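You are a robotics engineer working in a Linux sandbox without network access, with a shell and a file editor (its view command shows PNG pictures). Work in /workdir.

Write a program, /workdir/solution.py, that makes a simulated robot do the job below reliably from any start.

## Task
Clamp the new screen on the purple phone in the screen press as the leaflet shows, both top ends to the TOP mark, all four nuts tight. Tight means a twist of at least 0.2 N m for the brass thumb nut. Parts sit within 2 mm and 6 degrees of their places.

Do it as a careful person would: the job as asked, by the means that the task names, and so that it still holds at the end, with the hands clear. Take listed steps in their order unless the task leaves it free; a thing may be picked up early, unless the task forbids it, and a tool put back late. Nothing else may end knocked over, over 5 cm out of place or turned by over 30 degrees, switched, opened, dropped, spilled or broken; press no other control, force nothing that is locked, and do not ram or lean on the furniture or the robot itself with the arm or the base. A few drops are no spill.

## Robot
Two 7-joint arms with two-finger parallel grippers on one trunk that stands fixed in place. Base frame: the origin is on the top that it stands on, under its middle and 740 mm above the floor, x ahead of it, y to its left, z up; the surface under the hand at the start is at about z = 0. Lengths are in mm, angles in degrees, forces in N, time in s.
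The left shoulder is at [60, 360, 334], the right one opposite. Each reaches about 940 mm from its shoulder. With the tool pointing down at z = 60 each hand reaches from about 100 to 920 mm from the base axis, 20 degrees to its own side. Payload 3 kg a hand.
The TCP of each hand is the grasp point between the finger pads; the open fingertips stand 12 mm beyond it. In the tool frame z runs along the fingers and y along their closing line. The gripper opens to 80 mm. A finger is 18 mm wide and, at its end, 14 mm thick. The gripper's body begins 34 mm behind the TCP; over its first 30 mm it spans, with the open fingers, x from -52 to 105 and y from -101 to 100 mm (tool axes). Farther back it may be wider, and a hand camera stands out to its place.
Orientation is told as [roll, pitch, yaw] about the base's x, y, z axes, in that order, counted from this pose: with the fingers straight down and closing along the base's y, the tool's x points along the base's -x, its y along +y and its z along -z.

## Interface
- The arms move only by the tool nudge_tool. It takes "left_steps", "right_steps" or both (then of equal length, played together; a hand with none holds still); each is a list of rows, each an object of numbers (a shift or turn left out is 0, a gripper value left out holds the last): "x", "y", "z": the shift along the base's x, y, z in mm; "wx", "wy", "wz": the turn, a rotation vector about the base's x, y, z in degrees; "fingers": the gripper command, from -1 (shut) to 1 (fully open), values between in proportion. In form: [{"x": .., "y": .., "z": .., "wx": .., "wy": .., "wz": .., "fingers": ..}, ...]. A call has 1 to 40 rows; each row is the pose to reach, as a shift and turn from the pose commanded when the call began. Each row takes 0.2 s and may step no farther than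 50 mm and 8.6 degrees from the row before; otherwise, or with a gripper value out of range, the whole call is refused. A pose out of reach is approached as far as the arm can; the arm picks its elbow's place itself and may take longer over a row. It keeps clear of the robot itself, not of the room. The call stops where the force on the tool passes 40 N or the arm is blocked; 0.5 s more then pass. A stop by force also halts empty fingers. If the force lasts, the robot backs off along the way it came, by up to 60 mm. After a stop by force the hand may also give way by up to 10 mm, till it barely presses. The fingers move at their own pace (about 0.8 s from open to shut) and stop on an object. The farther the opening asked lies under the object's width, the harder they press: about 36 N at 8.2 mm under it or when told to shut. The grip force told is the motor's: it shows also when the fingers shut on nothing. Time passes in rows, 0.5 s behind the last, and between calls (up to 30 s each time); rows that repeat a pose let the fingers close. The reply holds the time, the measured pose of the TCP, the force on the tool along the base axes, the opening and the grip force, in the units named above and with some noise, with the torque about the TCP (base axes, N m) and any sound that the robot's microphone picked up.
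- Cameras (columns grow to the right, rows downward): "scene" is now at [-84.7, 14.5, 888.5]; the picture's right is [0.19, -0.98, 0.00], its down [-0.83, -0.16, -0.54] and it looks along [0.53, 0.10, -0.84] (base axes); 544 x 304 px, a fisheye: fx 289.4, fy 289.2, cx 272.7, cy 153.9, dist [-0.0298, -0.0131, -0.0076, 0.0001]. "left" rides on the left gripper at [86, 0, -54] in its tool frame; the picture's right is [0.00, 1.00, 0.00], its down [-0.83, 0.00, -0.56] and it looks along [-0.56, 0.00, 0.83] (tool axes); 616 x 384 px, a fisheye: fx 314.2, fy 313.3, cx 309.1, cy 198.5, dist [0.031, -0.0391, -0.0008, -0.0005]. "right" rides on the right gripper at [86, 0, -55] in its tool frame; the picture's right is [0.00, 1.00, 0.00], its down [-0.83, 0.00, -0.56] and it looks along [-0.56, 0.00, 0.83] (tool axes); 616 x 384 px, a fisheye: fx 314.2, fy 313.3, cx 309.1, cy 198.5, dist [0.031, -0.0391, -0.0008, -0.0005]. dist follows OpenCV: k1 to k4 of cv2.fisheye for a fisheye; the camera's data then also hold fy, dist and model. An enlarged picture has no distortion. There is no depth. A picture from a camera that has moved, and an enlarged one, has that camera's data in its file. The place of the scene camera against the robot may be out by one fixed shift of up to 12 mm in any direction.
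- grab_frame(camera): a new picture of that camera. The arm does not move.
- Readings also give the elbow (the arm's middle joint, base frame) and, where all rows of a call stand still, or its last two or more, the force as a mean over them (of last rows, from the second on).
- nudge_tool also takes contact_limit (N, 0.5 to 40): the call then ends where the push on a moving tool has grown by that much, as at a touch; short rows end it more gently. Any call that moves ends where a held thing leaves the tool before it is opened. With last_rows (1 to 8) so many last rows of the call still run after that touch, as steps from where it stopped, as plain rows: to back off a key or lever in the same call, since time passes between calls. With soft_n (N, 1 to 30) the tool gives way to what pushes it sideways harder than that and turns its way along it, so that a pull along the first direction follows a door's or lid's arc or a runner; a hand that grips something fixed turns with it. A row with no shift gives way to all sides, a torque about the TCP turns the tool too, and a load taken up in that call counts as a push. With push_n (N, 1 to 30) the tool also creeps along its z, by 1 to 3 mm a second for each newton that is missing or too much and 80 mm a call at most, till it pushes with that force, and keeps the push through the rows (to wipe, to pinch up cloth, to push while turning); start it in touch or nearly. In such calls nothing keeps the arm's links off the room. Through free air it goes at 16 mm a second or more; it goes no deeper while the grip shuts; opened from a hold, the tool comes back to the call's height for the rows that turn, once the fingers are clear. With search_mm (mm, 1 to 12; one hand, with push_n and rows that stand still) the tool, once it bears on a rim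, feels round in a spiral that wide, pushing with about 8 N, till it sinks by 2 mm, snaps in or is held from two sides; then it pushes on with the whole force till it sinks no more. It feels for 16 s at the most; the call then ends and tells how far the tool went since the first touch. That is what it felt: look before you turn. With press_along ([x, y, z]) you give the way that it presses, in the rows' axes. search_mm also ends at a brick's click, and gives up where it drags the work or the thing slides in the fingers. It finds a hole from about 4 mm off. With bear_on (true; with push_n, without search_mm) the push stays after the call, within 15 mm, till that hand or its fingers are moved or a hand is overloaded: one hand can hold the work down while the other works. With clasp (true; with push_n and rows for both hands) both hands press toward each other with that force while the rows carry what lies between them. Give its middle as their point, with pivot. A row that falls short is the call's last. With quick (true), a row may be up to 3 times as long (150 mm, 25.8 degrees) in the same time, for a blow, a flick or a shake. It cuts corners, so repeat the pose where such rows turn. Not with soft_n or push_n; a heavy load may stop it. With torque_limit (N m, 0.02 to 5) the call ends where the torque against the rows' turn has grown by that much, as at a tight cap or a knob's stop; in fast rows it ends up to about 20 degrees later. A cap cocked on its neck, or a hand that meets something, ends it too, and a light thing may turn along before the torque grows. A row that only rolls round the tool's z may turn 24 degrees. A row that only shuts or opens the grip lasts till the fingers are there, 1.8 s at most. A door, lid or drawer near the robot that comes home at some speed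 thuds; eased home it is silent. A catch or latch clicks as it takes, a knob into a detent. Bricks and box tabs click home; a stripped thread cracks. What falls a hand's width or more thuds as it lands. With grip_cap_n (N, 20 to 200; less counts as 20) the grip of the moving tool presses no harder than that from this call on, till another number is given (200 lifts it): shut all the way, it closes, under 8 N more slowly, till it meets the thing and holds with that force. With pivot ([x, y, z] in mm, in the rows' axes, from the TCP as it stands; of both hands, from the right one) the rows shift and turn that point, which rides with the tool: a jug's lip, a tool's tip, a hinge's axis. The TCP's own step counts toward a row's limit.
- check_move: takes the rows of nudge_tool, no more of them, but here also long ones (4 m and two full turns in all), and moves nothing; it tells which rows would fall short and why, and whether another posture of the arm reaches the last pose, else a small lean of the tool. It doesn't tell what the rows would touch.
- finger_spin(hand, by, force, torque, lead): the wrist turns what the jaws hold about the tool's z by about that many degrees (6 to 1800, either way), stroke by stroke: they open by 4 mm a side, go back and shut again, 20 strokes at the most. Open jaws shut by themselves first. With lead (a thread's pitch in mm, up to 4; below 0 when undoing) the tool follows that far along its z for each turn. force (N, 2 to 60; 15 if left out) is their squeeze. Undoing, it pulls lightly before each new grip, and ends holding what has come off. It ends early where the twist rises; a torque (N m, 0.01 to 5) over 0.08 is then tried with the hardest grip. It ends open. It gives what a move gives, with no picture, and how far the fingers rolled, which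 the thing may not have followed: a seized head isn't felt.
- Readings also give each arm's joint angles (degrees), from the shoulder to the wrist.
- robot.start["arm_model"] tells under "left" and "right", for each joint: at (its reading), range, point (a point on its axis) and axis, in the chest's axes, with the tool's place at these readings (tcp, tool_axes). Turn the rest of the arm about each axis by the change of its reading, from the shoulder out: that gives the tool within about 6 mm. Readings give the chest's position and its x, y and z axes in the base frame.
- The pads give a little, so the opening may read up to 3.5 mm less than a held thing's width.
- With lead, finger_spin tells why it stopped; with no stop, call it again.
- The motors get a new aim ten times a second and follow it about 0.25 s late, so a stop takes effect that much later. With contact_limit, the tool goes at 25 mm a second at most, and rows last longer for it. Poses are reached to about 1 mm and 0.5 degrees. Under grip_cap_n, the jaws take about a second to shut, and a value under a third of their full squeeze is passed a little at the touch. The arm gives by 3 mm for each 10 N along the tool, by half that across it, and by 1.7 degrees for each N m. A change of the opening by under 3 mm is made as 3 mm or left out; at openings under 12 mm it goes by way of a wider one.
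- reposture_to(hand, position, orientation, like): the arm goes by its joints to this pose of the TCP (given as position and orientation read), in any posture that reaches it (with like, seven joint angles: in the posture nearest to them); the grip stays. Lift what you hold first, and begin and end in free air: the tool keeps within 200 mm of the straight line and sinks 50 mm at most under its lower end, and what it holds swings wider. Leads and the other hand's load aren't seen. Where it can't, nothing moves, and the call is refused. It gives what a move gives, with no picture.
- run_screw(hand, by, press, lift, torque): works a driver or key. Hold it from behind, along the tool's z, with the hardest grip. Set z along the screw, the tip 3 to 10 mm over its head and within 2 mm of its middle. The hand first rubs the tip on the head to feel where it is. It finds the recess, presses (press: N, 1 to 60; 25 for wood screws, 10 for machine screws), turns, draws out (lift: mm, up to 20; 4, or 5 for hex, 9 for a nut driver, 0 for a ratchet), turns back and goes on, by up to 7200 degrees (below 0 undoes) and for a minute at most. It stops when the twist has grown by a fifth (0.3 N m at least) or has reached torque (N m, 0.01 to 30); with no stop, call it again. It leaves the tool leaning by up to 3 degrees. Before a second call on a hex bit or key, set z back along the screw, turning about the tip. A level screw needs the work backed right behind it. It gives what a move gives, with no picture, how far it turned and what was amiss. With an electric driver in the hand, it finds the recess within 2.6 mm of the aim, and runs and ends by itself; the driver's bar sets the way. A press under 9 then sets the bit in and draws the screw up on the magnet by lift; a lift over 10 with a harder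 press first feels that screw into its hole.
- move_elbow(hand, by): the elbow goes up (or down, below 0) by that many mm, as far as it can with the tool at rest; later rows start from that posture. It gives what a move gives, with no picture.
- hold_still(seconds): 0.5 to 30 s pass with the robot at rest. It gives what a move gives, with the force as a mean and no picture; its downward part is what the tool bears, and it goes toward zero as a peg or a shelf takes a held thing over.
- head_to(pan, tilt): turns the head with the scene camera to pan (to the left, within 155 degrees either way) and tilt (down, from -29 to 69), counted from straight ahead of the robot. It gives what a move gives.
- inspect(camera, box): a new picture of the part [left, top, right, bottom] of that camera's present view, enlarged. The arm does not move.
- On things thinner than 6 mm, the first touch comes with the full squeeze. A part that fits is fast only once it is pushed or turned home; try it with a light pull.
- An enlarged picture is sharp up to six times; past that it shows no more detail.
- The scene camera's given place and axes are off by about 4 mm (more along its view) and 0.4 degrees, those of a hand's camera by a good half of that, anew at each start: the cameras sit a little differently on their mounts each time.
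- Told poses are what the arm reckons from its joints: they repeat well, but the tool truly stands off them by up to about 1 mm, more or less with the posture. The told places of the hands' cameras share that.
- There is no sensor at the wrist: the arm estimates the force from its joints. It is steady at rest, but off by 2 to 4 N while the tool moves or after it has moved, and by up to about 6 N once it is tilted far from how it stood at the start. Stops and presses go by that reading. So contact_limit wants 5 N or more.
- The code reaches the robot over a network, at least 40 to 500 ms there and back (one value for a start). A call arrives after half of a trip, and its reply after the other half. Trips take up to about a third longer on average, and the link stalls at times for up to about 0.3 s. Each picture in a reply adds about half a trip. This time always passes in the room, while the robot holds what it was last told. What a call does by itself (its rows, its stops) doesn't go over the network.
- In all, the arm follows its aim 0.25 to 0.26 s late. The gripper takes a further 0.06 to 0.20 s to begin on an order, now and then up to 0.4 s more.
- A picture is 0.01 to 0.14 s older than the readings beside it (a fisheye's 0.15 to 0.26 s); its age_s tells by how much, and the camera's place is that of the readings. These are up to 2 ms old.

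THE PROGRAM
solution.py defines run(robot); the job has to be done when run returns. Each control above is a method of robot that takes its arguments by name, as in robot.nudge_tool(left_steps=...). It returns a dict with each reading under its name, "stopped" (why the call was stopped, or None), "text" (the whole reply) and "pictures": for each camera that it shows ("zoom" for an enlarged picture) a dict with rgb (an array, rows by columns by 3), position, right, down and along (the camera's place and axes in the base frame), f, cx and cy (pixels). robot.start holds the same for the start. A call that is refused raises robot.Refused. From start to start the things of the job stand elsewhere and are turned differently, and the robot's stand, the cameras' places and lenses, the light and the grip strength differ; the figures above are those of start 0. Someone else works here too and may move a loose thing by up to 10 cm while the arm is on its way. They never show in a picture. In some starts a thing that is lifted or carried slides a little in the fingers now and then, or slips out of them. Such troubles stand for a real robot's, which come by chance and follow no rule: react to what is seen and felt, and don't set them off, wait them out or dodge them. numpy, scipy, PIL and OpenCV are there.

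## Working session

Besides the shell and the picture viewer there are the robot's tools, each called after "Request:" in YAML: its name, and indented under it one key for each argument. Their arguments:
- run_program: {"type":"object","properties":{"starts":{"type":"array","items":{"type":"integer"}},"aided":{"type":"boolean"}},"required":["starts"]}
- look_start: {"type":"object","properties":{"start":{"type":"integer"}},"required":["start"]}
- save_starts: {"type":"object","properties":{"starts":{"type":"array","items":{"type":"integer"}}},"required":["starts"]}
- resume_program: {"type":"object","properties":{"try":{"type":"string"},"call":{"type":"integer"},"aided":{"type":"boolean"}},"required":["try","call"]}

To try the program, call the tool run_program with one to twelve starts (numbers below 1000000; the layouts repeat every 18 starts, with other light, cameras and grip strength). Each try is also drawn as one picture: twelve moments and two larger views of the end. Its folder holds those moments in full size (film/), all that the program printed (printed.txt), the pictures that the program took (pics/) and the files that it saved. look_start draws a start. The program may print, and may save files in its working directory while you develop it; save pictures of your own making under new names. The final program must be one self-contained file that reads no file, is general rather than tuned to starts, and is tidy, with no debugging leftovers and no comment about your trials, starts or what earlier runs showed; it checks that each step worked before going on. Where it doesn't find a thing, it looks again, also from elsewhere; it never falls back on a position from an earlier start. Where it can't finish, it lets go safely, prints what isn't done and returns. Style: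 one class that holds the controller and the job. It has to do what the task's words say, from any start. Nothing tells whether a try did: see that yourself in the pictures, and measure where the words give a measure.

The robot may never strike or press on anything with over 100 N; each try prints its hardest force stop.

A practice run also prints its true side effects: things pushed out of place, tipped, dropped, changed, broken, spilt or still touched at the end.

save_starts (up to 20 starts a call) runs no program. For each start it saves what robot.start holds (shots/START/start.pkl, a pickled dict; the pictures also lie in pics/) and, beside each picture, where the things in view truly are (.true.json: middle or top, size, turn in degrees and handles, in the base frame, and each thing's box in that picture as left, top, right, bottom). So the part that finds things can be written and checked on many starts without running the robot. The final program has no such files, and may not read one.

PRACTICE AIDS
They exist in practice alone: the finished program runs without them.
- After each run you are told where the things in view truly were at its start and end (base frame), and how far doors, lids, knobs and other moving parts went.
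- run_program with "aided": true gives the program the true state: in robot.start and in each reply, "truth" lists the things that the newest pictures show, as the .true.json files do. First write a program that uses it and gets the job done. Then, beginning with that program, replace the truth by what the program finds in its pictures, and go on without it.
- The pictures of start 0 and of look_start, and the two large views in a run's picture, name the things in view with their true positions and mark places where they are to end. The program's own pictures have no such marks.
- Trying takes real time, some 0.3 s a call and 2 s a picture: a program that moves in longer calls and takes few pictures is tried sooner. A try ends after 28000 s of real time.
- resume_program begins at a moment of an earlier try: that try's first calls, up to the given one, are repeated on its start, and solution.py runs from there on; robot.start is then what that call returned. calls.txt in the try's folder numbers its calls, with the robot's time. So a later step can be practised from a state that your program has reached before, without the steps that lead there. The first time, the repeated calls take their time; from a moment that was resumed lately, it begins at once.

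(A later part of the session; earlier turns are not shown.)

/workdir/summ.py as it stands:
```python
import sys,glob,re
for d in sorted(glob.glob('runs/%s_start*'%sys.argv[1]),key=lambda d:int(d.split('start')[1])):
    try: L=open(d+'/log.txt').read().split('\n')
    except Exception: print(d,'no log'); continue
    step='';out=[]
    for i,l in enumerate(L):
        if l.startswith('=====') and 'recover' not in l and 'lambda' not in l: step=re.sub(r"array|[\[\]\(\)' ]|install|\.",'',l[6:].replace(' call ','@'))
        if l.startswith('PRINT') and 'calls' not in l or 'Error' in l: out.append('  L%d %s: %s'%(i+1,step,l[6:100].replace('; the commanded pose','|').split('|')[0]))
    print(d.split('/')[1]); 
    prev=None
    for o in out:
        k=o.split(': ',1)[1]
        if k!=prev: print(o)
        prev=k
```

Request:
run_program:
  starts: [0,1,2,3,5,7,9,11,13,14,15,16]
  aided: true

```text
start 0: the program ran to its end; ended at 1459 s after 558 calls; force stops 0; side effects: none; picture: runs/020_start0/film.png
truly, at the start (base frame, mm): purple phone body middle [273.0, 220.0, 14.0], turned -88.0 degrees; replacement screen middle [358.0, 220.0, 11.0], turned -92.0 degrees; yellow pressure pad middle [452.0, 258.0, 8.0], turned -113.0 degrees; red clamp bar middle [123.0, -22.0, 5.0], turned -178.0 degrees; red clamp bar middle [303.0, -220.0, 8.0], turned -88.0 degrees; white stop sleeve middle [487.0, 81.0, 14.0], turned -26.0 degrees; thick washer middle [268.0, -280.0, 12.0], turned -90.0 degrees; white stop sleeve middle [494.0, 129.0, 14.0], turned -91.0 degrees; thick washer middle [268.0, -325.0, 12.0], turned -90.0 degrees; white stop sleeve middle [470.0, 34.0, 14.0], turned 81.0 degrees; thick washer middle [328.0, -280.0, 12.0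], turned -90.0 degrees; white stop sleeve middle [418.0, -2.0, 14.0], turned -176.0 degrees; thick washer middle [328.0, -325.0, 12.0], turned -90.0 degrees; brass thumb nut middle [355.0, -149.0, 11.0], turned 3.0 degrees; brass thumb nut middle [493.0, -113.0, 11.0], turned 77.0 degrees; brass thumb nut middle [383.0, -360.0, 9.0], turned 103.0 degrees
truly, at the end (base frame, mm): purple phone body middle [313.0, -16.0, 21.0], turned -90.0 degrees; replacement screen middle [313.0, -16.0, 26.0], turned -90.0 degrees; yellow pressure pad middle [313.0, -17.0, 32.0], turned -90.0 degrees; red clamp bar middle [313.0, 21.0, 42.0], turned -90.0 degrees; red clamp bar middle [313.0, -55.0, 42.0], turned -90.0 degrees; white stop sleeve middle [261.0, -54.0, 26.0], turned -21.0 degrees; thick washer middle [365.0, -55.0, 49.0], turned -90.0 degrees; white stop sleeve middle [365.0, 22.0, 26.0], turned -109.0 degrees; thick washer middle [365.0, 21.0, 49.0], turned -112.0 degrees; white stop sleeve middle [261.0, 22.0, 26.0], turned 71.0 degrees; thick washer middle [261.0, 22.0, 49.0], turned -90.0 degrees; white stop sleeve middle [364.0, -55.0, 26.0], turned 176.0 degrees; thick washer middle [261.0, -54.0, 49.0], turned -81.0 degrees; brass thumb nut middle [365.0, -54.0, 57.0], turned -59.0 degrees; brass thumb nut middle [365.0, 22.0, 57.0], turned 54.0 degrees; brass thumb nut middle [261.0, 22.0, 57.0], turned 78.0 degrees
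The screen is clamped and all four nuts are tight.
calls {'calls': 558, 'pics': 101} cpu 65 real 2903

start 1: the program ran to its end; ended at 1613 s after 583 calls; force stops 0; side effects: none; picture: runs/020_start1/film.png
truly, at the start (base frame, mm): purple phone body middle [223.0, 170.0, 14.0], turned -88.0 degrees; replacement screen middle [308.0, 170.0, 11.0], turned -92.0 degrees; yellow pressure pad middle [424.0, 240.0, 8.0], turned -146.0 degrees; red clamp bar middle [220.0, -206.0, 8.0], turned -104.0 degrees; red clamp bar middle [253.0, -270.0, 8.0], turned -88.0 degrees; white stop sleeve middle [427.0, -1.0, 14.0], turned 175.0 degrees; thick washer middle [218.0, -330.0, 12.0], turned -90.0 degrees; white stop sleeve middle [428.0, -180.0, 14.0], turned -32.0 degrees; thick washer middle [218.0, -375.0, 12.0], turned -90.0 degrees; white stop sleeve middle [365.0, -71.0, 14.0], turned 89.0 degrees; thick washer middle [278.0, -330.0, 12.0], turned -90.0 degrees; white stop sleeve middle [444.0, 26.0, 14.0], turned 1.0 degrees; thick washer middle [278.0, -375.0, 12.0], turned -90.0 degrees; brass thumb nut middle [441.0, -257.0, 11.0], turned 58.0 degrees; brass thumb nut middle [377.0, -152.0, 11.0], turned 72.0 degrees; brass thumb nut middle [349.0, -307.0, 11.0], turned 10.0 degrees
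truly, at the end (base frame, mm): purple phone body middle [262.0, -64.0, 21.0], turned -90.0 degrees; replacement screen middle [263.0, -64.0, 26.0], turned -90.0 degrees; yellow pressure pad middle [263.0, -66.0, 32.0], turned -90.0 degrees; red clamp bar middle [263.0, -27.0, 42.0], turned -90.0 degrees; red clamp bar middle [263.0, -103.0, 42.0], turned -90.0 degrees; white stop sleeve middle [314.0, -103.0, 26.0], turned 145.0 degrees; white stop sleeve middle [210.0, -26.0, 26.0], turned -21.0 degrees; white stop sleeve middle [211.0, -102.0, 26.0], turned 109.0 degrees; thick washer middle [314.0, -102.0, 49.0], turned -69.0 degrees; white stop sleeve middle [315.0, -27.0, 26.0], turned 47.0 degrees; thick washer middle [315.0, -26.0, 49.0], turned 66.0 degrees; brass thumb nut middle [315.0, -26.0, 57.0], turned 29.0 degrees; brass thumb nut middle [211.0, -26.0, 58.0], turned 70.0 degrees; brass thumb nut middle [210.0, -102.0, 57.0], turned -128.0 degrees; brass thumb nut middle [314.0, -102.0, 57.0], turned 131.0 degrees; power bank leaflet middle [589.0, 331.0, 843.0], turned -90.0 degrees
The screen is clamped and all four nuts are tight.
calls {'calls': 583, 'pics': 107} cpu 77 real 3226

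start 2: the program ran to its end; ended at 1615 s after 566 calls; force stops 0; side effects: none; picture: runs/020_start2/film.png
truly, at the start (base frame, mm): purple phone body middle [223.0, 270.0, 14.0], turned -88.0 degrees; replacement screen middle [308.0, 270.0, 11.0], turned -92.0 degrees; yellow pressure pad middle [423.0, 330.0, 8.0], turned 86.0 degrees; red clamp bar middle [253.0, -115.0, 8.0], turned -90.0 degrees; red clamp bar middle [134.0, -183.0, 7.0], turned -64.0 degrees; white stop sleeve middle [390.0, 23.0, 14.0], turned 180.0 degrees; thick washer middle [218.0, -230.0, 12.0], turned -90.0 degrees; white stop sleeve middle [442.0, 154.0, 14.0], turned 49.0 degrees; thick washer middle [218.0, -275.0, 12.0], turned -90.0 degrees; white stop sleeve middle [382.0, 78.0, 14.0], turned 132.0 degrees; thick washer middle [278.0, -230.0, 12.0], turned -90.0 degrees; white stop sleeve middle [468.0, 251.0, 7.0], turned -82.0 degrees; thick washer middle [278.0, -275.0, 12.0], turned -90.0 degrees; brass thumb nut middle [366.0, -103.0, 11.0], turned 48.0 degrees; brass thumb nut middle [440.0, -78.0, 11.0], turned -89.0 degrees; brass thumb nut middle [330.0, -269.0, 11.0], turned 160.0 degrees
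truly, at the end (base frame, mm): purple phone body middle [263.0, 34.0, 21.0], turned -90.0 degrees; replacement screen middle [263.0, 34.0, 26.0], turned -90.0 degrees; yellow pressure pad middle [263.0, 33.0, 32.0], turned 90.0 degrees; red clamp bar middle [263.0, -3.0, 42.0], turned -90.0 degrees; red clamp bar middle [263.0, 72.0, 42.0], turned -90.0 degrees; white stop sleeve middle [211.0, 73.0, 26.0], turned -85.0 degrees; white stop sleeve middle [314.0, -4.0, 26.0], turned 47.0 degrees; white stop sleeve middle [211.0, -3.0, 26.0], turned 162.0 degrees; thick washer middle [315.0, 72.0, 49.0], turned -104.0 degrees; white stop sleeve middle [315.0, 72.0, 26.0], turned 10.0 degrees; thick washer middle [211.0, -3.0, 49.0], turned -84.0 degrees; brass thumb nut middle [211.0, 73.0, 57.0], turned 32.0 degrees; brass thumb nut middle [210.0, -3.0, 57.0], turned -114.0 degrees; brass thumb nut middle [314.0, -4.0, 57.0], turned 124.0 degrees; brass thumb nut middle [315.0, 72.0, 57.0], turned 20.0 degrees; keypad handset leaflet middle [589.0, -423.0, 843.0], turned -90.0 degrees
The screen is clamped and all four nuts are tight.
calls {'calls': 566, 'pics': 104} cpu 83 real 3068

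start 3: the program ran to its end; ended at 1561 s after 538 calls; force stops 0; side effects: none; picture: runs/020_start3/film.png
truly, at the start (base frame, mm): purple phone body middle [223.0, 270.0, 14.0], turned -88.0 degrees; replacement screen middle [308.0, 270.0, 11.0], turned -92.0 degrees; yellow pressure pad middle [404.0, 318.0, 8.0], turned 85.0 degrees; red clamp bar middle [253.0, -115.0, 8.0], turned -90.0 degrees; red clamp bar middle [77.0, -115.0, 5.0], turned 139.0 degrees; white stop sleeve middle [442.0, -15.0, 14.0], turned 105.0 degrees; thick washer middle [218.0, -230.0, 12.0], turned -90.0 degrees; white stop sleeve middle [436.0, 114.0, 14.0], turned -169.0 degrees; thick washer middle [218.0, -275.0, 12.0], turned -90.0 degrees; white stop sleeve middle [279.0, -183.0, 14.0], turned 173.0 degrees; thick washer middle [278.0, -230.0, 12.0], turned -90.0 degrees; white stop sleeve middle [434.0, 22.0, 14.0], turned 82.0 degrees; thick washer middle [278.0, -275.0, 12.0], turned -90.0 degrees; brass thumb nut middle [352.0, 165.0, 11.0], turned 171.0 degrees; brass thumb nut middle [403.0, -151.0, 11.0], turned 74.0 degrees; brass thumb nut middle [422.0, -265.0, 11.0], turned 148.0 degrees
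truly, at the end (base frame, mm): purple phone body middle [263.0, 35.0, 21.0], turned -90.0 degrees; replacement screen middle [263.0, 35.0, 26.0], turned -90.0 degrees; yellow pressure pad middle [263.0, 33.0, 32.0], turned 90.0 degrees; red clamp bar middle [264.0, -3.0, 42.0], turned -90.0 degrees; red clamp bar middle [264.0, 73.0, 42.0], turned 90.0 degrees; white stop sleeve middle [315.0, -4.0, 26.0], turned 83.0 degrees; white stop sleeve middle [212.0, -3.0, 26.0], turned -160.0 degrees; white stop sleeve middle [316.0, 72.0, 26.0], turned 160.0 degrees; thick washer middle [316.0, 72.0, 49.0], turned -79.0 degrees; white stop sleeve middle [212.0, 73.0, 26.0], turned 97.0 degrees; brass thumb nut middle [316.0, 72.0, 58.0], turned 176.0 degrees; brass thumb nut middle [315.0, -4.0, 57.0], turned 63.0 degrees; brass thumb nut middle [211.0, -3.0, 58.0], turned 159.0 degrees; brass thumb nut middle [212.0, 73.0, 57.0], turned 14.0 degrees; keypad handset leaflet middle [589.0, -423.0, 843.0], turned -90.0 degrees; power bank leaflet middle [589.0, 431.0, 843.0], turned -90.0 degrees
The screen is clamped and all four nuts are tight.
calls {'calls': 538, 'pics': 98} cpu 77 real 3184

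start 5: the program ran to its end; ended at 626 s after 360 calls; force stops 0; side effects: none; picture: runs/020_start5/film.png
truly, at the start (base frame, mm): purple phone body middle [223.0, 270.0, 14.0], turned -88.0 degrees; replacement screen middle [308.0, 270.0, 11.0], turned -92.0 degrees; yellow pressure pad middle [393.0, 270.0, 8.0], turned -87.0 degrees; red clamp bar middle [233.0, -102.0, 8.0], turned 95.0 degrees; red clamp bar middle [204.0, -172.0, 8.0], turned -105.0 degrees; white stop sleeve middle [372.0, 145.0, 14.0], turned 61.0 degrees; thick washer middle [218.0, -230.0, 12.0], turned -90.0 degrees; white stop sleeve middle [461.0, 228.0, 7.0], turned -99.0 degrees; thick washer middle [218.0, -275.0, 12.0], turned -90.0 degrees; white stop sleeve middle [361.0, -135.0, 14.0], turned -102.0 degrees; thick washer middle [278.0, -230.0, 12.0], turned -90.0 degrees; white stop sleeve middle [360.0, 66.0, 14.0], turned 86.0 degrees; thick washer middle [278.0, -275.0, 12.0], turned -90.0 degrees; brass thumb nut middle [420.0, -103.0, 11.0], turned -136.0 degrees; brass thumb nut middle [442.0, -52.0, 11.0], turned -15.0 degrees; brass thumb nut middle [333.0, -234.0, 11.0], turned 150.0 degrees
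truly, at the end (base frame, mm): purple phone body middle [263.0, 35.0, 21.0], turned -90.0 degrees; replacement screen middle [263.0, 35.0, 26.0], turned -90.0 degrees; yellow pressure pad middle [263.0, 34.0, 32.0], turned -90.0 degrees; red clamp bar middle [233.0, -102.0, 8.0], turned 95.0 degrees; red clamp bar middle [204.0, -172.0, 8.0], turned -105.0 degrees; white stop sleeve middle [212.0, -3.0, 26.0], turned 135.0 degrees; thick washer middle [218.0, -230.0, 12.0], turned -90.0 degrees; white stop sleeve middle [427.0, 35.0, 9.0], turned -90.0 degrees; thick washer middle [218.0, -275.0, 12.0], turned -90.0 degrees; white stop sleeve middle [211.0, 73.0, 26.0], turned -19.0 degrees; thick washer middle [278.0, -230.0, 12.0], turned -90.0 degrees; white stop sleeve middle [315.0, -3.0, 26.0], turned 89.0 degrees; thick washer middle [278.0, -275.0, 12.0], turned -90.0 degrees; brass thumb nut middle [420.0, -103.0, 11.0], turned -136.0 degrees; brass thumb nut middle [442.0, -52.0, 11.0], turned -15.0 degrees; brass thumb nut middle [333.0, -234.0, 11.0], turned 150.0 degrees
Not done: fit the sleeve (1), fit the bar (2), fit the washer (4), fit
calls {'calls': 360, 'pics': 60} cpu 124 real 881

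start 7: the program ran to its end; ended at 1531 s after 721 calls; force stops 9, the hardest at 53 N; side effects: none; picture: runs/020_start7/film.png
truly, at the start (base frame, mm): purple phone body middle [273.0, 170.0, 14.0], turned -88.0 degrees; replacement screen middle [358.0, 170.0, 11.0], turned -92.0 degrees; yellow pressure pad middle [430.0, 266.0, 8.0], turned -89.0 degrees; red clamp bar middle [163.0, -197.0, 5.0], turned -136.0 degrees; red clamp bar middle [303.0, -270.0, 8.0], turned -88.0 degrees; white stop sleeve middle [439.0, -72.0, 14.0], turned -105.0 degrees; thick washer middle [268.0, -330.0, 12.0], turned -90.0 degrees; white stop sleeve middle [461.0, 63.0, 14.0], turned 118.0 degrees; thick washer middle [268.0, -375.0, 12.0], turned -90.0 degrees; white stop sleeve middle [406.0, -188.0, 14.0], turned -151.0 degrees; thick washer middle [328.0, -330.0, 12.0], turned -90.0 degrees; white stop sleeve middle [473.0, -176.0, 14.0], turned -114.0 degrees; thick washer middle [328.0, -375.0, 12.0], turned -90.0 degrees; brass thumb nut middle [486.0, -229.0, 11.0], turned -126.0 degrees; brass thumb nut middle [428.0, -267.0, 11.0], turned -90.0 degrees; brass thumb nut middle [502.0, -414.0, 8.0], turned 6.0 degrees
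truly, at the end (base frame, mm): replacement screen middle [309.0, -67.0, 26.0], turned -89.0 degrees; yellow pressure pad middle [309.0, -68.0, 32.0], turned -90.0 degrees; red clamp bar middle [309.0, -29.0, 42.0], turned -90.0 degrees; red clamp bar middle [310.0, -105.0, 42.0], turned -90.0 degrees; white stop sleeve middle [361.0, -28.0, 26.0], turned -87.0 degrees; white stop sleeve middle [257.0, -105.0, 26.0], turned 113.0 degrees; thick washer middle [258.0, -104.0, 49.0], turned -114.0 degrees; white stop sleeve middle [362.0, -105.0, 26.0], turned -111.0 degrees; white stop sleeve middle [257.0, -29.0, 26.0], turned -116.0 degrees; thick washer middle [361.0, -29.0, 49.0], turned -82.0 degrees; brass thumb nut middle [362.0, -104.0, 58.0], turned -145.0 degrees; brass thumb nut middle [257.0, -29.0, 57.0], turned -121.0 degrees; brass thumb nut middle [258.0, -105.0, 58.0], turned 27.0 degrees; brass thumb nut middle [433.0, 85.0, 11.0], turned 50.0 degrees; power bank leaflet middle [639.0, 331.0, 843.0], turned -90.0 degrees; keypad handset leaflet middle [639.0, -523.0, 843.0], turned -90.0 degrees
Not done: fit the nut (2), tighten the nut (4)
calls {'calls': 721, 'pics': 132} cpu 87 real 2825

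start 9: the program ran to its end; ended at 1100 s after 559 calls; force stops 1, the hardest at 40 N; side effects: none; picture: runs/020_start9/film.png
truly, at the start (base frame, mm): purple phone body middle [273.0, 170.0, 14.0], turned -88.0 degrees; replacement screen middle [358.0, 170.0, 11.0], turned -92.0 degrees; yellow pressure pad middle [475.0, 257.0, 8.0], turned -162.0 degrees; red clamp bar middle [303.0, -215.0, 8.0], turned -90.0 degrees; red clamp bar middle [232.0, -273.0, 8.0], turned -86.0 degrees; white stop sleeve middle [496.0, -156.0, 14.0], turned 95.0 degrees; thick washer middle [268.0, -330.0, 12.0], turned -90.0 degrees; white stop sleeve middle [489.0, -217.0, 14.0], turned -55.0 degrees; thick washer middle [268.0, -375.0, 12.0], turned -90.0 degrees; white stop sleeve middle [474.0, 48.0, 14.0], turned 52.0 degrees; thick washer middle [328.0, -330.0, 12.0], turned -90.0 degrees; white stop sleeve middle [396.0, 80.0, 14.0], turned 99.0 degrees; thick washer middle [328.0, -375.0, 12.0], turned -90.0 degrees; brass thumb nut middle [436.0, -118.0, 11.0], turned 133.0 degrees; brass thumb nut middle [370.0, -265.0, 11.0], turned 89.0 degrees; brass thumb nut middle [507.0, -408.0, 8.0], turned 106.0 degrees
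truly, at the end (base frame, mm): purple phone body middle [305.0, -68.0, 21.0], turned -91.0 degrees; replacement screen middle [305.0, -68.0, 26.0], turned -91.0 degrees; yellow pressure pad middle [305.0, -69.0, 32.0], turned -91.0 degrees; red clamp bar middle [304.0, -107.0, 42.0], turned -91.0 degrees; red clamp bar middle [305.0, -31.0, 42.0], turned -91.0 degrees; white stop sleeve middle [253.0, -29.0, 26.0], turned 88.0 degrees; white stop sleeve middle [251.0, -106.0, 26.0], turned -59.0 degrees; thick washer middle [254.0, -29.0, 49.0], turned -107.0 degrees; white stop sleeve middle [357.0, -31.0, 26.0], turned 70.0 degrees; thick washer middle [252.0, -106.0, 49.0], turned -116.0 degrees; white stop sleeve middle [356.0, -107.0, 26.0], turned 108.0 degrees; thick washer middle [357.0, -31.0, 49.0], turned -99.0 degrees; brass thumb nut middle [253.0, -29.0, 57.0], turned 157.0 degrees; brass thumb nut middle [356.0, -107.0, 57.0], turned 60.0 degrees; brass thumb nut middle [252.0, -105.0, 63.0], turned 1.0 degrees; brass thumb nut middle [433.0, 86.0, 11.0], turned -104.0 degrees
t.process_time()-t,*a,**k)
              ~~~~~^^^^^^^^^^^^^^^^^^^^^^^^^^^^^^^^^^^
TypeError: <lambda>() takes 4 positional arguments but 5 were given

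calls {'calls': 559, 'pics': 104} cpu 82 real 1963

start 11: the program ran to its end; ended at 1614 s after 530 calls; force stops 0; side effects: none; picture: runs/020_start11/film.png
truly, at the start (base frame, mm): purple phone body middle [223.0, 270.0, 14.0], turned -88.0 degrees; replacement screen middle [308.0, 270.0, 11.0], turned -92.0 degrees; yellow pressure pad middle [393.0, 270.0, 8.0], turned -87.0 degrees; red clamp bar middle [139.0, -49.0, 13.0], turned -1.0 degrees; red clamp bar middle [165.0, -191.0, 8.0], turned -10.0 degrees; white stop sleeve middle [363.0, -60.0, 14.0], turned -103.0 degrees; white stop sleeve middle [430.0, 182.0, 14.0], turned -150.0 degrees; white stop sleeve middle [413.0, -102.0, 14.0], turned 11.0 degrees; thick washer middle [278.0, -230.0, 12.0], turned -90.0 degrees; white stop sleeve middle [347.0, -112.0, 14.0], turned -71.0 degrees; thick washer middle [278.0, -275.0, 12.0], turned -90.0 degrees; brass thumb nut middle [415.0, 115.0, 11.0], turned 16.0 degrees; brass thumb nut middle [426.0, 29.0, 11.0], turned 94.0 degrees; brass thumb nut middle [339.0, -246.0, 11.0], turned -64.0 degrees; brass thumb nut middle [455.0, -252.0, 8.0], turned -59.0 degrees; screen press leaflet middle [561.0, 48.0, 133.0], turned -90.0 degrees
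truly, at the end (base frame, mm): purple phone body middle [263.0, 35.0, 21.0], turned -90.0 degrees; replacement screen middle [308.0, 270.0, 11.0], turned -92.0 degrees; yellow pressure pad middle [263.0, 34.0, 30.0], turned -90.0 degrees; red clamp bar middle [264.0, 73.0, 42.0], turned 90.0 degrees; red clamp bar middle [263.0, -3.0, 42.0], turned -90.0 degrees; white stop sleeve middle [211.0, 74.0, 26.0], turned -102.0 degrees; white stop sleeve middle [315.0, -3.0, 26.0], turned -160.0 degrees; white stop sleeve middle [211.0, -3.0, 26.0], turned 43.0 degrees; thick washer middle [315.0, 73.0, 49.0], turned -75.0 degrees; white stop sleeve middle [315.0, 73.0, 26.0], turned -74.0 degrees; brass thumb nut middle [211.0, 73.0, 57.0], turned -6.0 degrees; brass thumb nut middle [315.0, -3.0, 57.0], turned 61.0 degrees; brass thumb nut middle [315.0, 73.0, 57.0], turned -86.0 degrees; brass thumb nut middle [211.0, -3.0, 57.0], turned -49.0 degrees; keypad handset leaflet middle [589.0, -423.0, 843.0], turned -90.0 degrees; power bank leaflet middle [589.0, 431.0, 843.0], turned -90.0 degrees
The screen is clamped and all four nuts are tight.
calls {'calls': 530, 'pics': 96} cpu 82 real 3253

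start 13: the program ran to its end; ended at 1452 s after 611 calls; force stops 0; side effects: pressed on wallx+ with the arm or base; picture: runs/020_start13/film.png
truly, at the start (base frame, mm): purple phone body middle [273.0, 220.0, 14.0], turned -88.0 degrees; replacement screen middle [358.0, 220.0, 11.0], turned -92.0 degrees; yellow pressure pad middle [460.0, 223.0, 8.0], turned 92.0 degrees; red clamp bar middle [173.0, -94.0, 5.0], turned 26.0 degrees; red clamp bar middle [298.0, -180.0, 8.0], turned -129.0 degrees; white stop sleeve middle [495.0, -141.0, 14.0], turned -89.0 degrees; thick washer middle [268.0, -280.0, 12.0], turned -90.0 degrees; white stop sleeve middle [350.0, 115.0, 14.0], turned -67.0 degrees; thick washer middle [268.0, -325.0, 12.0], turned -90.0 degrees; white stop sleeve middle [514.0, -18.0, 7.0], turned -89.0 degrees; thick washer middle [328.0, -280.0, 12.0], turned -90.0 degrees; white stop sleeve middle [443.0, -61.0, 14.0], turned -111.0 degrees; thick washer middle [328.0, -325.0, 12.0], turned -90.0 degrees; brass thumb nut middle [419.0, 5.0, 11.0], turned -154.0 degrees; brass thumb nut middle [428.0, -217.0, 11.0], turned -90.0 degrees; brass thumb nut middle [485.0, -266.0, 11.0], turned 109.0 degrees
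truly, at the end (base frame, mm): replacement screen middle [313.0, -15.0, 26.0], turned -90.0 degrees; yellow pressure pad middle [313.0, -17.0, 32.0], turned 90.0 degrees; red clamp bar middle [313.0, 23.0, 42.0], turned 90.0 degrees; red clamp bar middle [313.0, -53.0, 42.0], turned -90.0 degrees; white stop sleeve middle [365.0, -53.0, 26.0], turned -104.0 degrees; white stop sleeve middle [261.0, -53.0, 26.0], turned -49.0 degrees; white stop sleeve middle [364.0, 23.0, 26.0], turned 110.0 degrees; thick washer middle [260.0, -53.0, 49.0], turned -103.0 degrees; white stop sleeve middle [261.0, 23.0, 26.0], turned -68.0 degrees; thick washer middle [364.0, 23.0, 49.0], turned -83.0 degrees; brass thumb nut middle [261.0, 23.0, 57.0], turned -175.0 degrees; brass thumb nut middle [365.0, -53.0, 58.0], turned -129.0 degrees; brass thumb nut middle [261.0, -53.0, 58.0], turned 136.0 degrees; brass thumb nut middle [425.0, -361.0, 9.0], turned -112.0 degrees; keypad handset leaflet middle [639.0, -473.0, 843.0], turned -90.0 degrees
Not done: fit the nut (1), tighten the nut (4)
calls {'calls': 611, 'pics': 99} cpu 98 real 2520

start 14: the program ran to its end; ended at 543 s after 369 calls; force stops 0; side effects: none; picture: runs/020_start14/film.png
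truly, at the start (base frame, mm): purple phone body middle [223.0, 270.0, 14.0], turned -88.0 degrees; replacement screen middle [308.0, 270.0, 11.0], turned -92.0 degrees; yellow pressure pad middle [440.0, 323.0, 8.0], turned -98.0 degrees; red clamp bar middle [253.0, -115.0, 8.0], turned -90.0 degrees; red clamp bar middle [253.0, -170.0, 8.0], turned -88.0 degrees; white stop sleeve middle [429.0, 115.0, 14.0], turned -123.0 degrees; thick washer middle [218.0, -230.0, 12.0], turned -90.0 degrees; white stop sleeve middle [459.0, 15.0, 7.0], turned -92.0 degrees; thick washer middle [218.0, -275.0, 12.0], turned -90.0 degrees; white stop sleeve middle [446.0, 224.0, 14.0], turned -135.0 degrees; thick washer middle [278.0, -230.0, 12.0], turned -90.0 degrees; white stop sleeve middle [382.0, 127.0, 14.0], turned -142.0 degrees; thick washer middle [278.0, -275.0, 12.0], turned -90.0 degrees; brass thumb nut middle [378.0, -115.0, 11.0], turned -90.0 degrees; brass thumb nut middle [411.0, -156.0, 11.0], turned 9.0 degrees; brass thumb nut middle [318.0, -241.0, 11.0], turned -82.0 degrees
truly, at the end (base frame, mm): purple phone body middle [263.0, 35.0, 21.0], turned -90.0 degrees; replacement screen middle [263.0, 35.0, 26.0], turned -90.0 degrees; yellow pressure pad middle [263.0, 34.0, 32.0], turned -90.0 degrees; red clamp bar middle [253.0, -115.0, 8.0], turned -90.0 degrees; red clamp bar middle [253.0, -170.0, 8.0], turned -88.0 degrees; white stop sleeve middle [315.0, -2.0, 26.0], turned -134.0 degrees; thick washer middle [218.0, -230.0, 12.0], turned -90.0 degrees; white stop sleeve middle [428.0, -25.0, 9.0], turned -90.0 degrees; thick washer middle [218.0, -275.0, 12.0], turned -90.0 degrees; white stop sleeve middle [210.0, -3.0, 26.0],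 turned -148.0 degrees; thick washer middle [278.0, -230.0, 12.0], turned -90.0 degrees; white stop sleeve middle [211.0, 73.0, 26.0], turned -115.0 degrees; thick washer middle [278.0, -275.0, 12.0], turned -90.0 degrees; brass thumb nut middle [378.0, -115.0, 11.0], turned -90.0 degrees; brass thumb nut middle [411.0, -156.0, 11.0], turned 9.0 degrees; brass thumb nut middle [318.0, -241.0, 11.0], turned -82.0 degrees
Not done: fit the sleeve (1), fit the bar (2), fit the washer (4), fit
calls {'calls': 369, 'pics': 62} cpu 102 real 784

start 15: the program ran to its end; ended at 1427 s after 523 calls; force stops 0; side effects: none; picture: runs/020_start15/film.png
truly, at the start (base frame, mm): purple phone body middle [273.0, 220.0, 14.0], turned -88.0 degrees; replacement screen middle [358.0, 220.0, 11.0], turned -92.0 degrees; yellow pressure pad middle [468.0, 310.0, 8.0], turned -90.0 degrees; red clamp bar middle [303.0, -165.0, 8.0], turned -90.0 degrees; red clamp bar middle [212.0, -10.0, 7.0], turned -6.0 degrees; white stop sleeve middle [464.0, -179.0, 14.0], turned -172.0 degrees; thick washer middle [268.0, -280.0, 12.0], turned -90.0 degrees; white stop sleeve middle [469.0, -146.0, 14.0], turned -27.0 degrees; thick washer middle [268.0, -325.0, 12.0], turned -90.0 degrees; white stop sleeve middle [334.0, 113.0, 14.0], turned 61.0 degrees; thick washer middle [328.0, -280.0, 12.0], turned -90.0 degrees; white stop sleeve middle [433.0, 182.0, 14.0], turned 164.0 degrees; thick washer middle [328.0, -325.0, 12.0], turned -90.0 degrees; brass thumb nut middle [479.0, -105.0, 11.0], turned 9.0 degrees; brass thumb nut middle [398.0, -215.0, 11.0], turned 101.0 degrees; brass thumb nut middle [491.0, -304.0, 11.0], turned 103.0 degrees
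truly, at the end (base frame, mm): purple phone body middle [313.0, -16.0, 21.0], turned -91.0 degrees; replacement screen middle [312.0, -16.0, 26.0], turned -91.0 degrees; yellow pressure pad middle [311.0, -15.0, 32.0], turned -90.0 degrees; red clamp bar middle [312.0, -53.0, 42.0], turned -91.0 degrees; red clamp bar middle [313.0, 22.0, 42.0], turned -91.0 degrees; white stop sleeve middle [260.0, -54.0, 26.0], turned -176.0 degrees; thick washer middle [259.0, -53.0, 49.0], turned -70.0 degrees; white stop sleeve middle [261.0, 23.0, 26.0], turned -56.0 degrees; thick washer middle [364.0, 21.0, 49.0], turned -70.0 degrees; white stop sleeve middle [364.0, 21.0, 26.0], turned 112.0 degrees; thick washer middle [363.0, -54.0, 49.0], turned -96.0 degrees; white stop sleeve middle [364.0, -54.0, 26.0], turned 162.0 degrees; thick washer middle [261.0, 22.0, 49.0], turned -99.0 degrees; brass thumb nut middle [261.0, 23.0, 57.0], turned -17.0 degrees; brass thumb nut middle [364.0, -55.0, 57.0], turned 81.0 degrees; brass thumb nut middle [260.0, -53.0, 57.0], turned 91.0 degrees
The screen is clamped and all four nuts are tight.
calls {'calls': 523, 'pics': 96} cpu 60 real 2906

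start 16: the program ran to its end; ended at 188 s after 154 calls; force stops 0; side effects: none; picture: runs/020_start16/film.png
truly, at the start (base frame, mm): purple phone body middle [273.0, 270.0, 14.0], turned -88.0 degrees; replacement screen middle [358.0, 270.0, 11.0], turned -92.0 degrees; yellow pressure pad middle [443.0, 270.0, 8.0], turned -87.0 degrees; red clamp bar middle [254.0, -118.0, 8.0], turned 88.0 degrees; red clamp bar middle [303.0, -170.0, 8.0], turned -88.0 degrees; white stop sleeve middle [480.0, -60.0, 14.0], turned -132.0 degrees; thick washer middle [268.0, -230.0, 12.0], turned -90.0 degrees; white stop sleeve middle [410.0, -143.0, 14.0], turned 124.0 degrees; thick washer middle [268.0, -275.0, 12.0], turned -90.0 degrees; white stop sleeve middle [413.0, -46.0, 14.0], turned 79.0 degrees; thick washer middle [328.0, -230.0, 12.0], turned -90.0 degrees; white stop sleeve middle [424.0, 172.0, 14.0], turned 174.0 degrees; thick washer middle [328.0, -275.0, 12.0], turned -90.0 degrees; brass thumb nut middle [479.0, -183.0, 11.0], turned 114.0 degrees; brass thumb nut middle [371.0, -116.0, 11.0], turned -69.0 degrees; brass thumb nut middle [430.0, -314.0, 10.0], turned -78.0 degrees
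truly, at the end (base frame, mm): purple phone body middle [313.0, 35.0, 21.0], turned -90.0 degrees; replacement screen middle [313.0, 35.0, 26.0], turned -90.0 degrees; yellow pressure pad middle [413.0, 264.0, 8.0], turned -90.0 degrees; red clamp bar middle [254.0, -118.0, 8.0], turned 88.0 degrees; red clamp bar middle [303.0, -170.0, 8.0], turned -88.0 degrees; white stop sleeve middle [480.0, -60.0, 14.0], turned -132.0 degrees; thick washer middle [268.0, -230.0, 12.0], turned -90.0 degrees; white stop sleeve middle [410.0, -143.0, 14.0], turned 124.0 degrees; thick washer middle [268.0, -275.0, 12.0], turned -90.0 degrees; white stop sleeve middle [413.0, -46.0, 14.0], turned 79.0 degrees; thick washer middle [328.0, -230.0, 12.0], turned -90.0 degrees; white stop sleeve middle [424.0, 172.0, 14.0], turned 174.0 degrees; thick washer middle [328.0, -275.0, 12.0], turned -90.0 degrees; brass thumb nut middle [479.0, -183.0, 11.0], turned 114.0 degrees; brass thumb nut middle [371.0, -116.0, 11.0], turned -69.0 degrees; brass thumb nut middle [430.0, -314.0, 10.0], turned -78.0 degrees
Not done: fit the pad (1), fit the sleeve (4), fit the bar (2), fit th
calls {'calls': 154, 'pics': 33} cpu 48 real 281
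```

```bash
cd /workdir; python summ.py 020
```

```text
020_start0
  L534 washer,-38,52@327: the washer is not to be seen in the fingers
  L823 tighten-38,52@546: The screen is clamped and all four nuts are tight.
020_start1
  L140 pad,0,0@72: a move was stopped in row 5 (right hand): the held thing left the tool
  L189 sleeve,38,52@110: the sleeve has moved
  L296 sleeve,-38,52@188: the sleeve is not where it was
  L475 washer,-38,-52@314: a move was stopped in row 10 (left hand): the held thing left the tool
  L850 tighten-38,52@568: The screen is clamped and all four nuts are tight.
020_start2
  L171 sleeve,38,52@93: the sleeve has moved
  L184 sleeve,38,52@93: the sleeve is not where it was
  L831 tighten-38,52@554: The screen is clamped and all four nuts are tight.
020_start3
  L805 tighten-38,52@525: The screen is clamped and all four nuts are tight.
020_start5
  L381 sleeve,-38,52@164: a finger met something beside the sleeve
  L483 sleeve,-38,52@164: Not done: fit the sleeve (1), fit the bar (2), fit the washer (4), fit the nut (4), tighten th
020_start7
  L266 sleeve,-38,52@162: the sleeve has moved
  L277 sleeve,-38,52@162: the sleeve is not where it was
  L688 nut,38,-52@429: ish PRESS MOVED [313. -65.] [309. -67.]
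  L694 nut,38,-52@429: the nut does not sit in its place yet
  L720 nut,38,-52@429: the nut is not where it was
  L742 nut,38,-52@429: a finger met something beside the nut
  L807 nut,38,-52@429: a move was stopped in row 5 (right hand): the force on the tool passed its limit at 40 N (the 
  L867 nut,38,-52@429: a move was stopped in row 4 (right hand): the force on the tool passed its limit at 40 N (the 
  L940 nut,38,-52@429: a move was stopped in row 5 (right hand): the force on the tool passed its limit at 40 N (the 
  L970 nut,38,-52@429: a move was stopped in row 5 (right hand): the force on the tool passed its limit at 53 N (the 
  L1002 nut,38,-52@429: a move was stopped in row 5 (right hand): the force on the tool passed its limit at 41 N (the 
  L1020 nut,38,-52@429: Not done: fit the nut (2), tighten the nut (4)
020_start9
  L644 nut,38,-52@421: a move was stopped in row 5 (right hand): the held thing left the tool
  L678 nut,38,-52@421: a move was stopped in row 4 (right hand): the held thing left the tool
  L682 nut,38,-52@421: ish PRESS MOVED [313. -65.] [310. -66.]
  L708 nut,38,-52@421: the nut is not where it was
  L724 nut,38,-52@421: a move was stopped in row 6 (left hand): the held thing left the tool
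  L729 nut,38,-52@421: ish PRESS MOVED [310. -66.] [305. -68.]
  L781 nut,38,-52@421: the press is not where it was
  L818 nut,38,-52@421: ror: <lambda>() takes 4 positional arguments but 5 were given
020_start11
  L84 phone,0,0@26: a move was stopped in row 5 (right hand): the held thing left the tool
  L791 tighten-38,52@518: The screen is clamped and all four nuts are tight.
020_start13
  L256 sleeve,-38,52@157: a finger met something beside the sleeve
  L752 nut,-38,52@515: a move was stopped in row 3 (left hand): the arm was blocked (forearm on something outside); t
  L758 nut,-38,52@515: a move was stopped in row 2 (left hand): the arm was blocked
  L764 nut,-38,52@515: a move was stopped in row 3 (left hand): the arm was blocked
  L768 nut,-38,52@515: a move was stopped in row 2 (left hand): the arm was blocked (forearm on something outside); t
  L778 nut,-38,52@515: a move was stopped in row 4 (left hand): the arm was blocked (forearm on something outside); t
  L784 nut,-38,52@515: a move was stopped in row 2 (left hand): the arm was blocked (forearm on something outside); t
  L812 nut,-38,52@515: a move was stopped in row 2 (left hand): the arm was blocked
  L816 nut,-38,52@515: a move was stopped in row 2 (left hand): the arm was blocked (forearm on something outside); t
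  L824 nut,-38,52@515: a move was stopped in row 3 (left hand): the arm was blocked
  L828 nut,-38,52@515: a move was stopped in row 2 (left hand): the arm was blocked (forearm on something outside); t
  L838 nut,-38,52@515: a move was stopped in row 4 (left hand): the arm was blocked (forearm on something outside); t
  L844 nut,-38,52@515: a move was stopped in row 2 (left hand): the arm was blocked (forearm on something outside); t
  L850 nut,-38,52@515: a move was stopped in row 2 (left hand): the arm was blocked
  L854 nut,-38,52@515: a move was stopped in row 2 (left hand): the arm was blocked (forearm on something outside); t
  L866 nut,-38,52@515: a move was stopped in row 3 (left hand): the arm was blocked (forearm on something outside); t
  L870 nut,-38,52@515: a move was stopped in row 2 (left hand): the arm was blocked (forearm on something outside); t
  L880 nut,-38,52@515: a move was stopped in row 4 (left hand): the arm was blocked (forearm on something outside); t
  L886 nut,-38,52@515: a move was stopped in row 2 (left hand): the arm was blocked (forearm on something outside); t
  L892 nut,-38,52@515: a move was stopped in row 2 (left hand): the arm was blocked
  L893 nut,-38,52@515: Not done: fit the nut (1), tighten the nut (4)
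020_start14
  L496 sleeve,-38,52@171: Not done: fit the sleeve (1), fit the bar (2), fit the washer (4), fit the nut (4), tighten th
020_start15
  L774 tighten-38,52@511: The screen is clamped and all four nuts are tight.
020_start16
  L141 pad,0,0@70: a move was stopped in row 6 (right hand): the held thing left the tool
  L159 pad,0,0@70: the pad has moved
  L171 pad,0,0@70: the pad is not where it was
  L179 pad,0,0@70: there is no way to take the pad
  L252 pad,0,0@70: Not done: fit the pad (1), fit the sleeve (4), fit the bar (2), fit the washer (4), fit the nu
```

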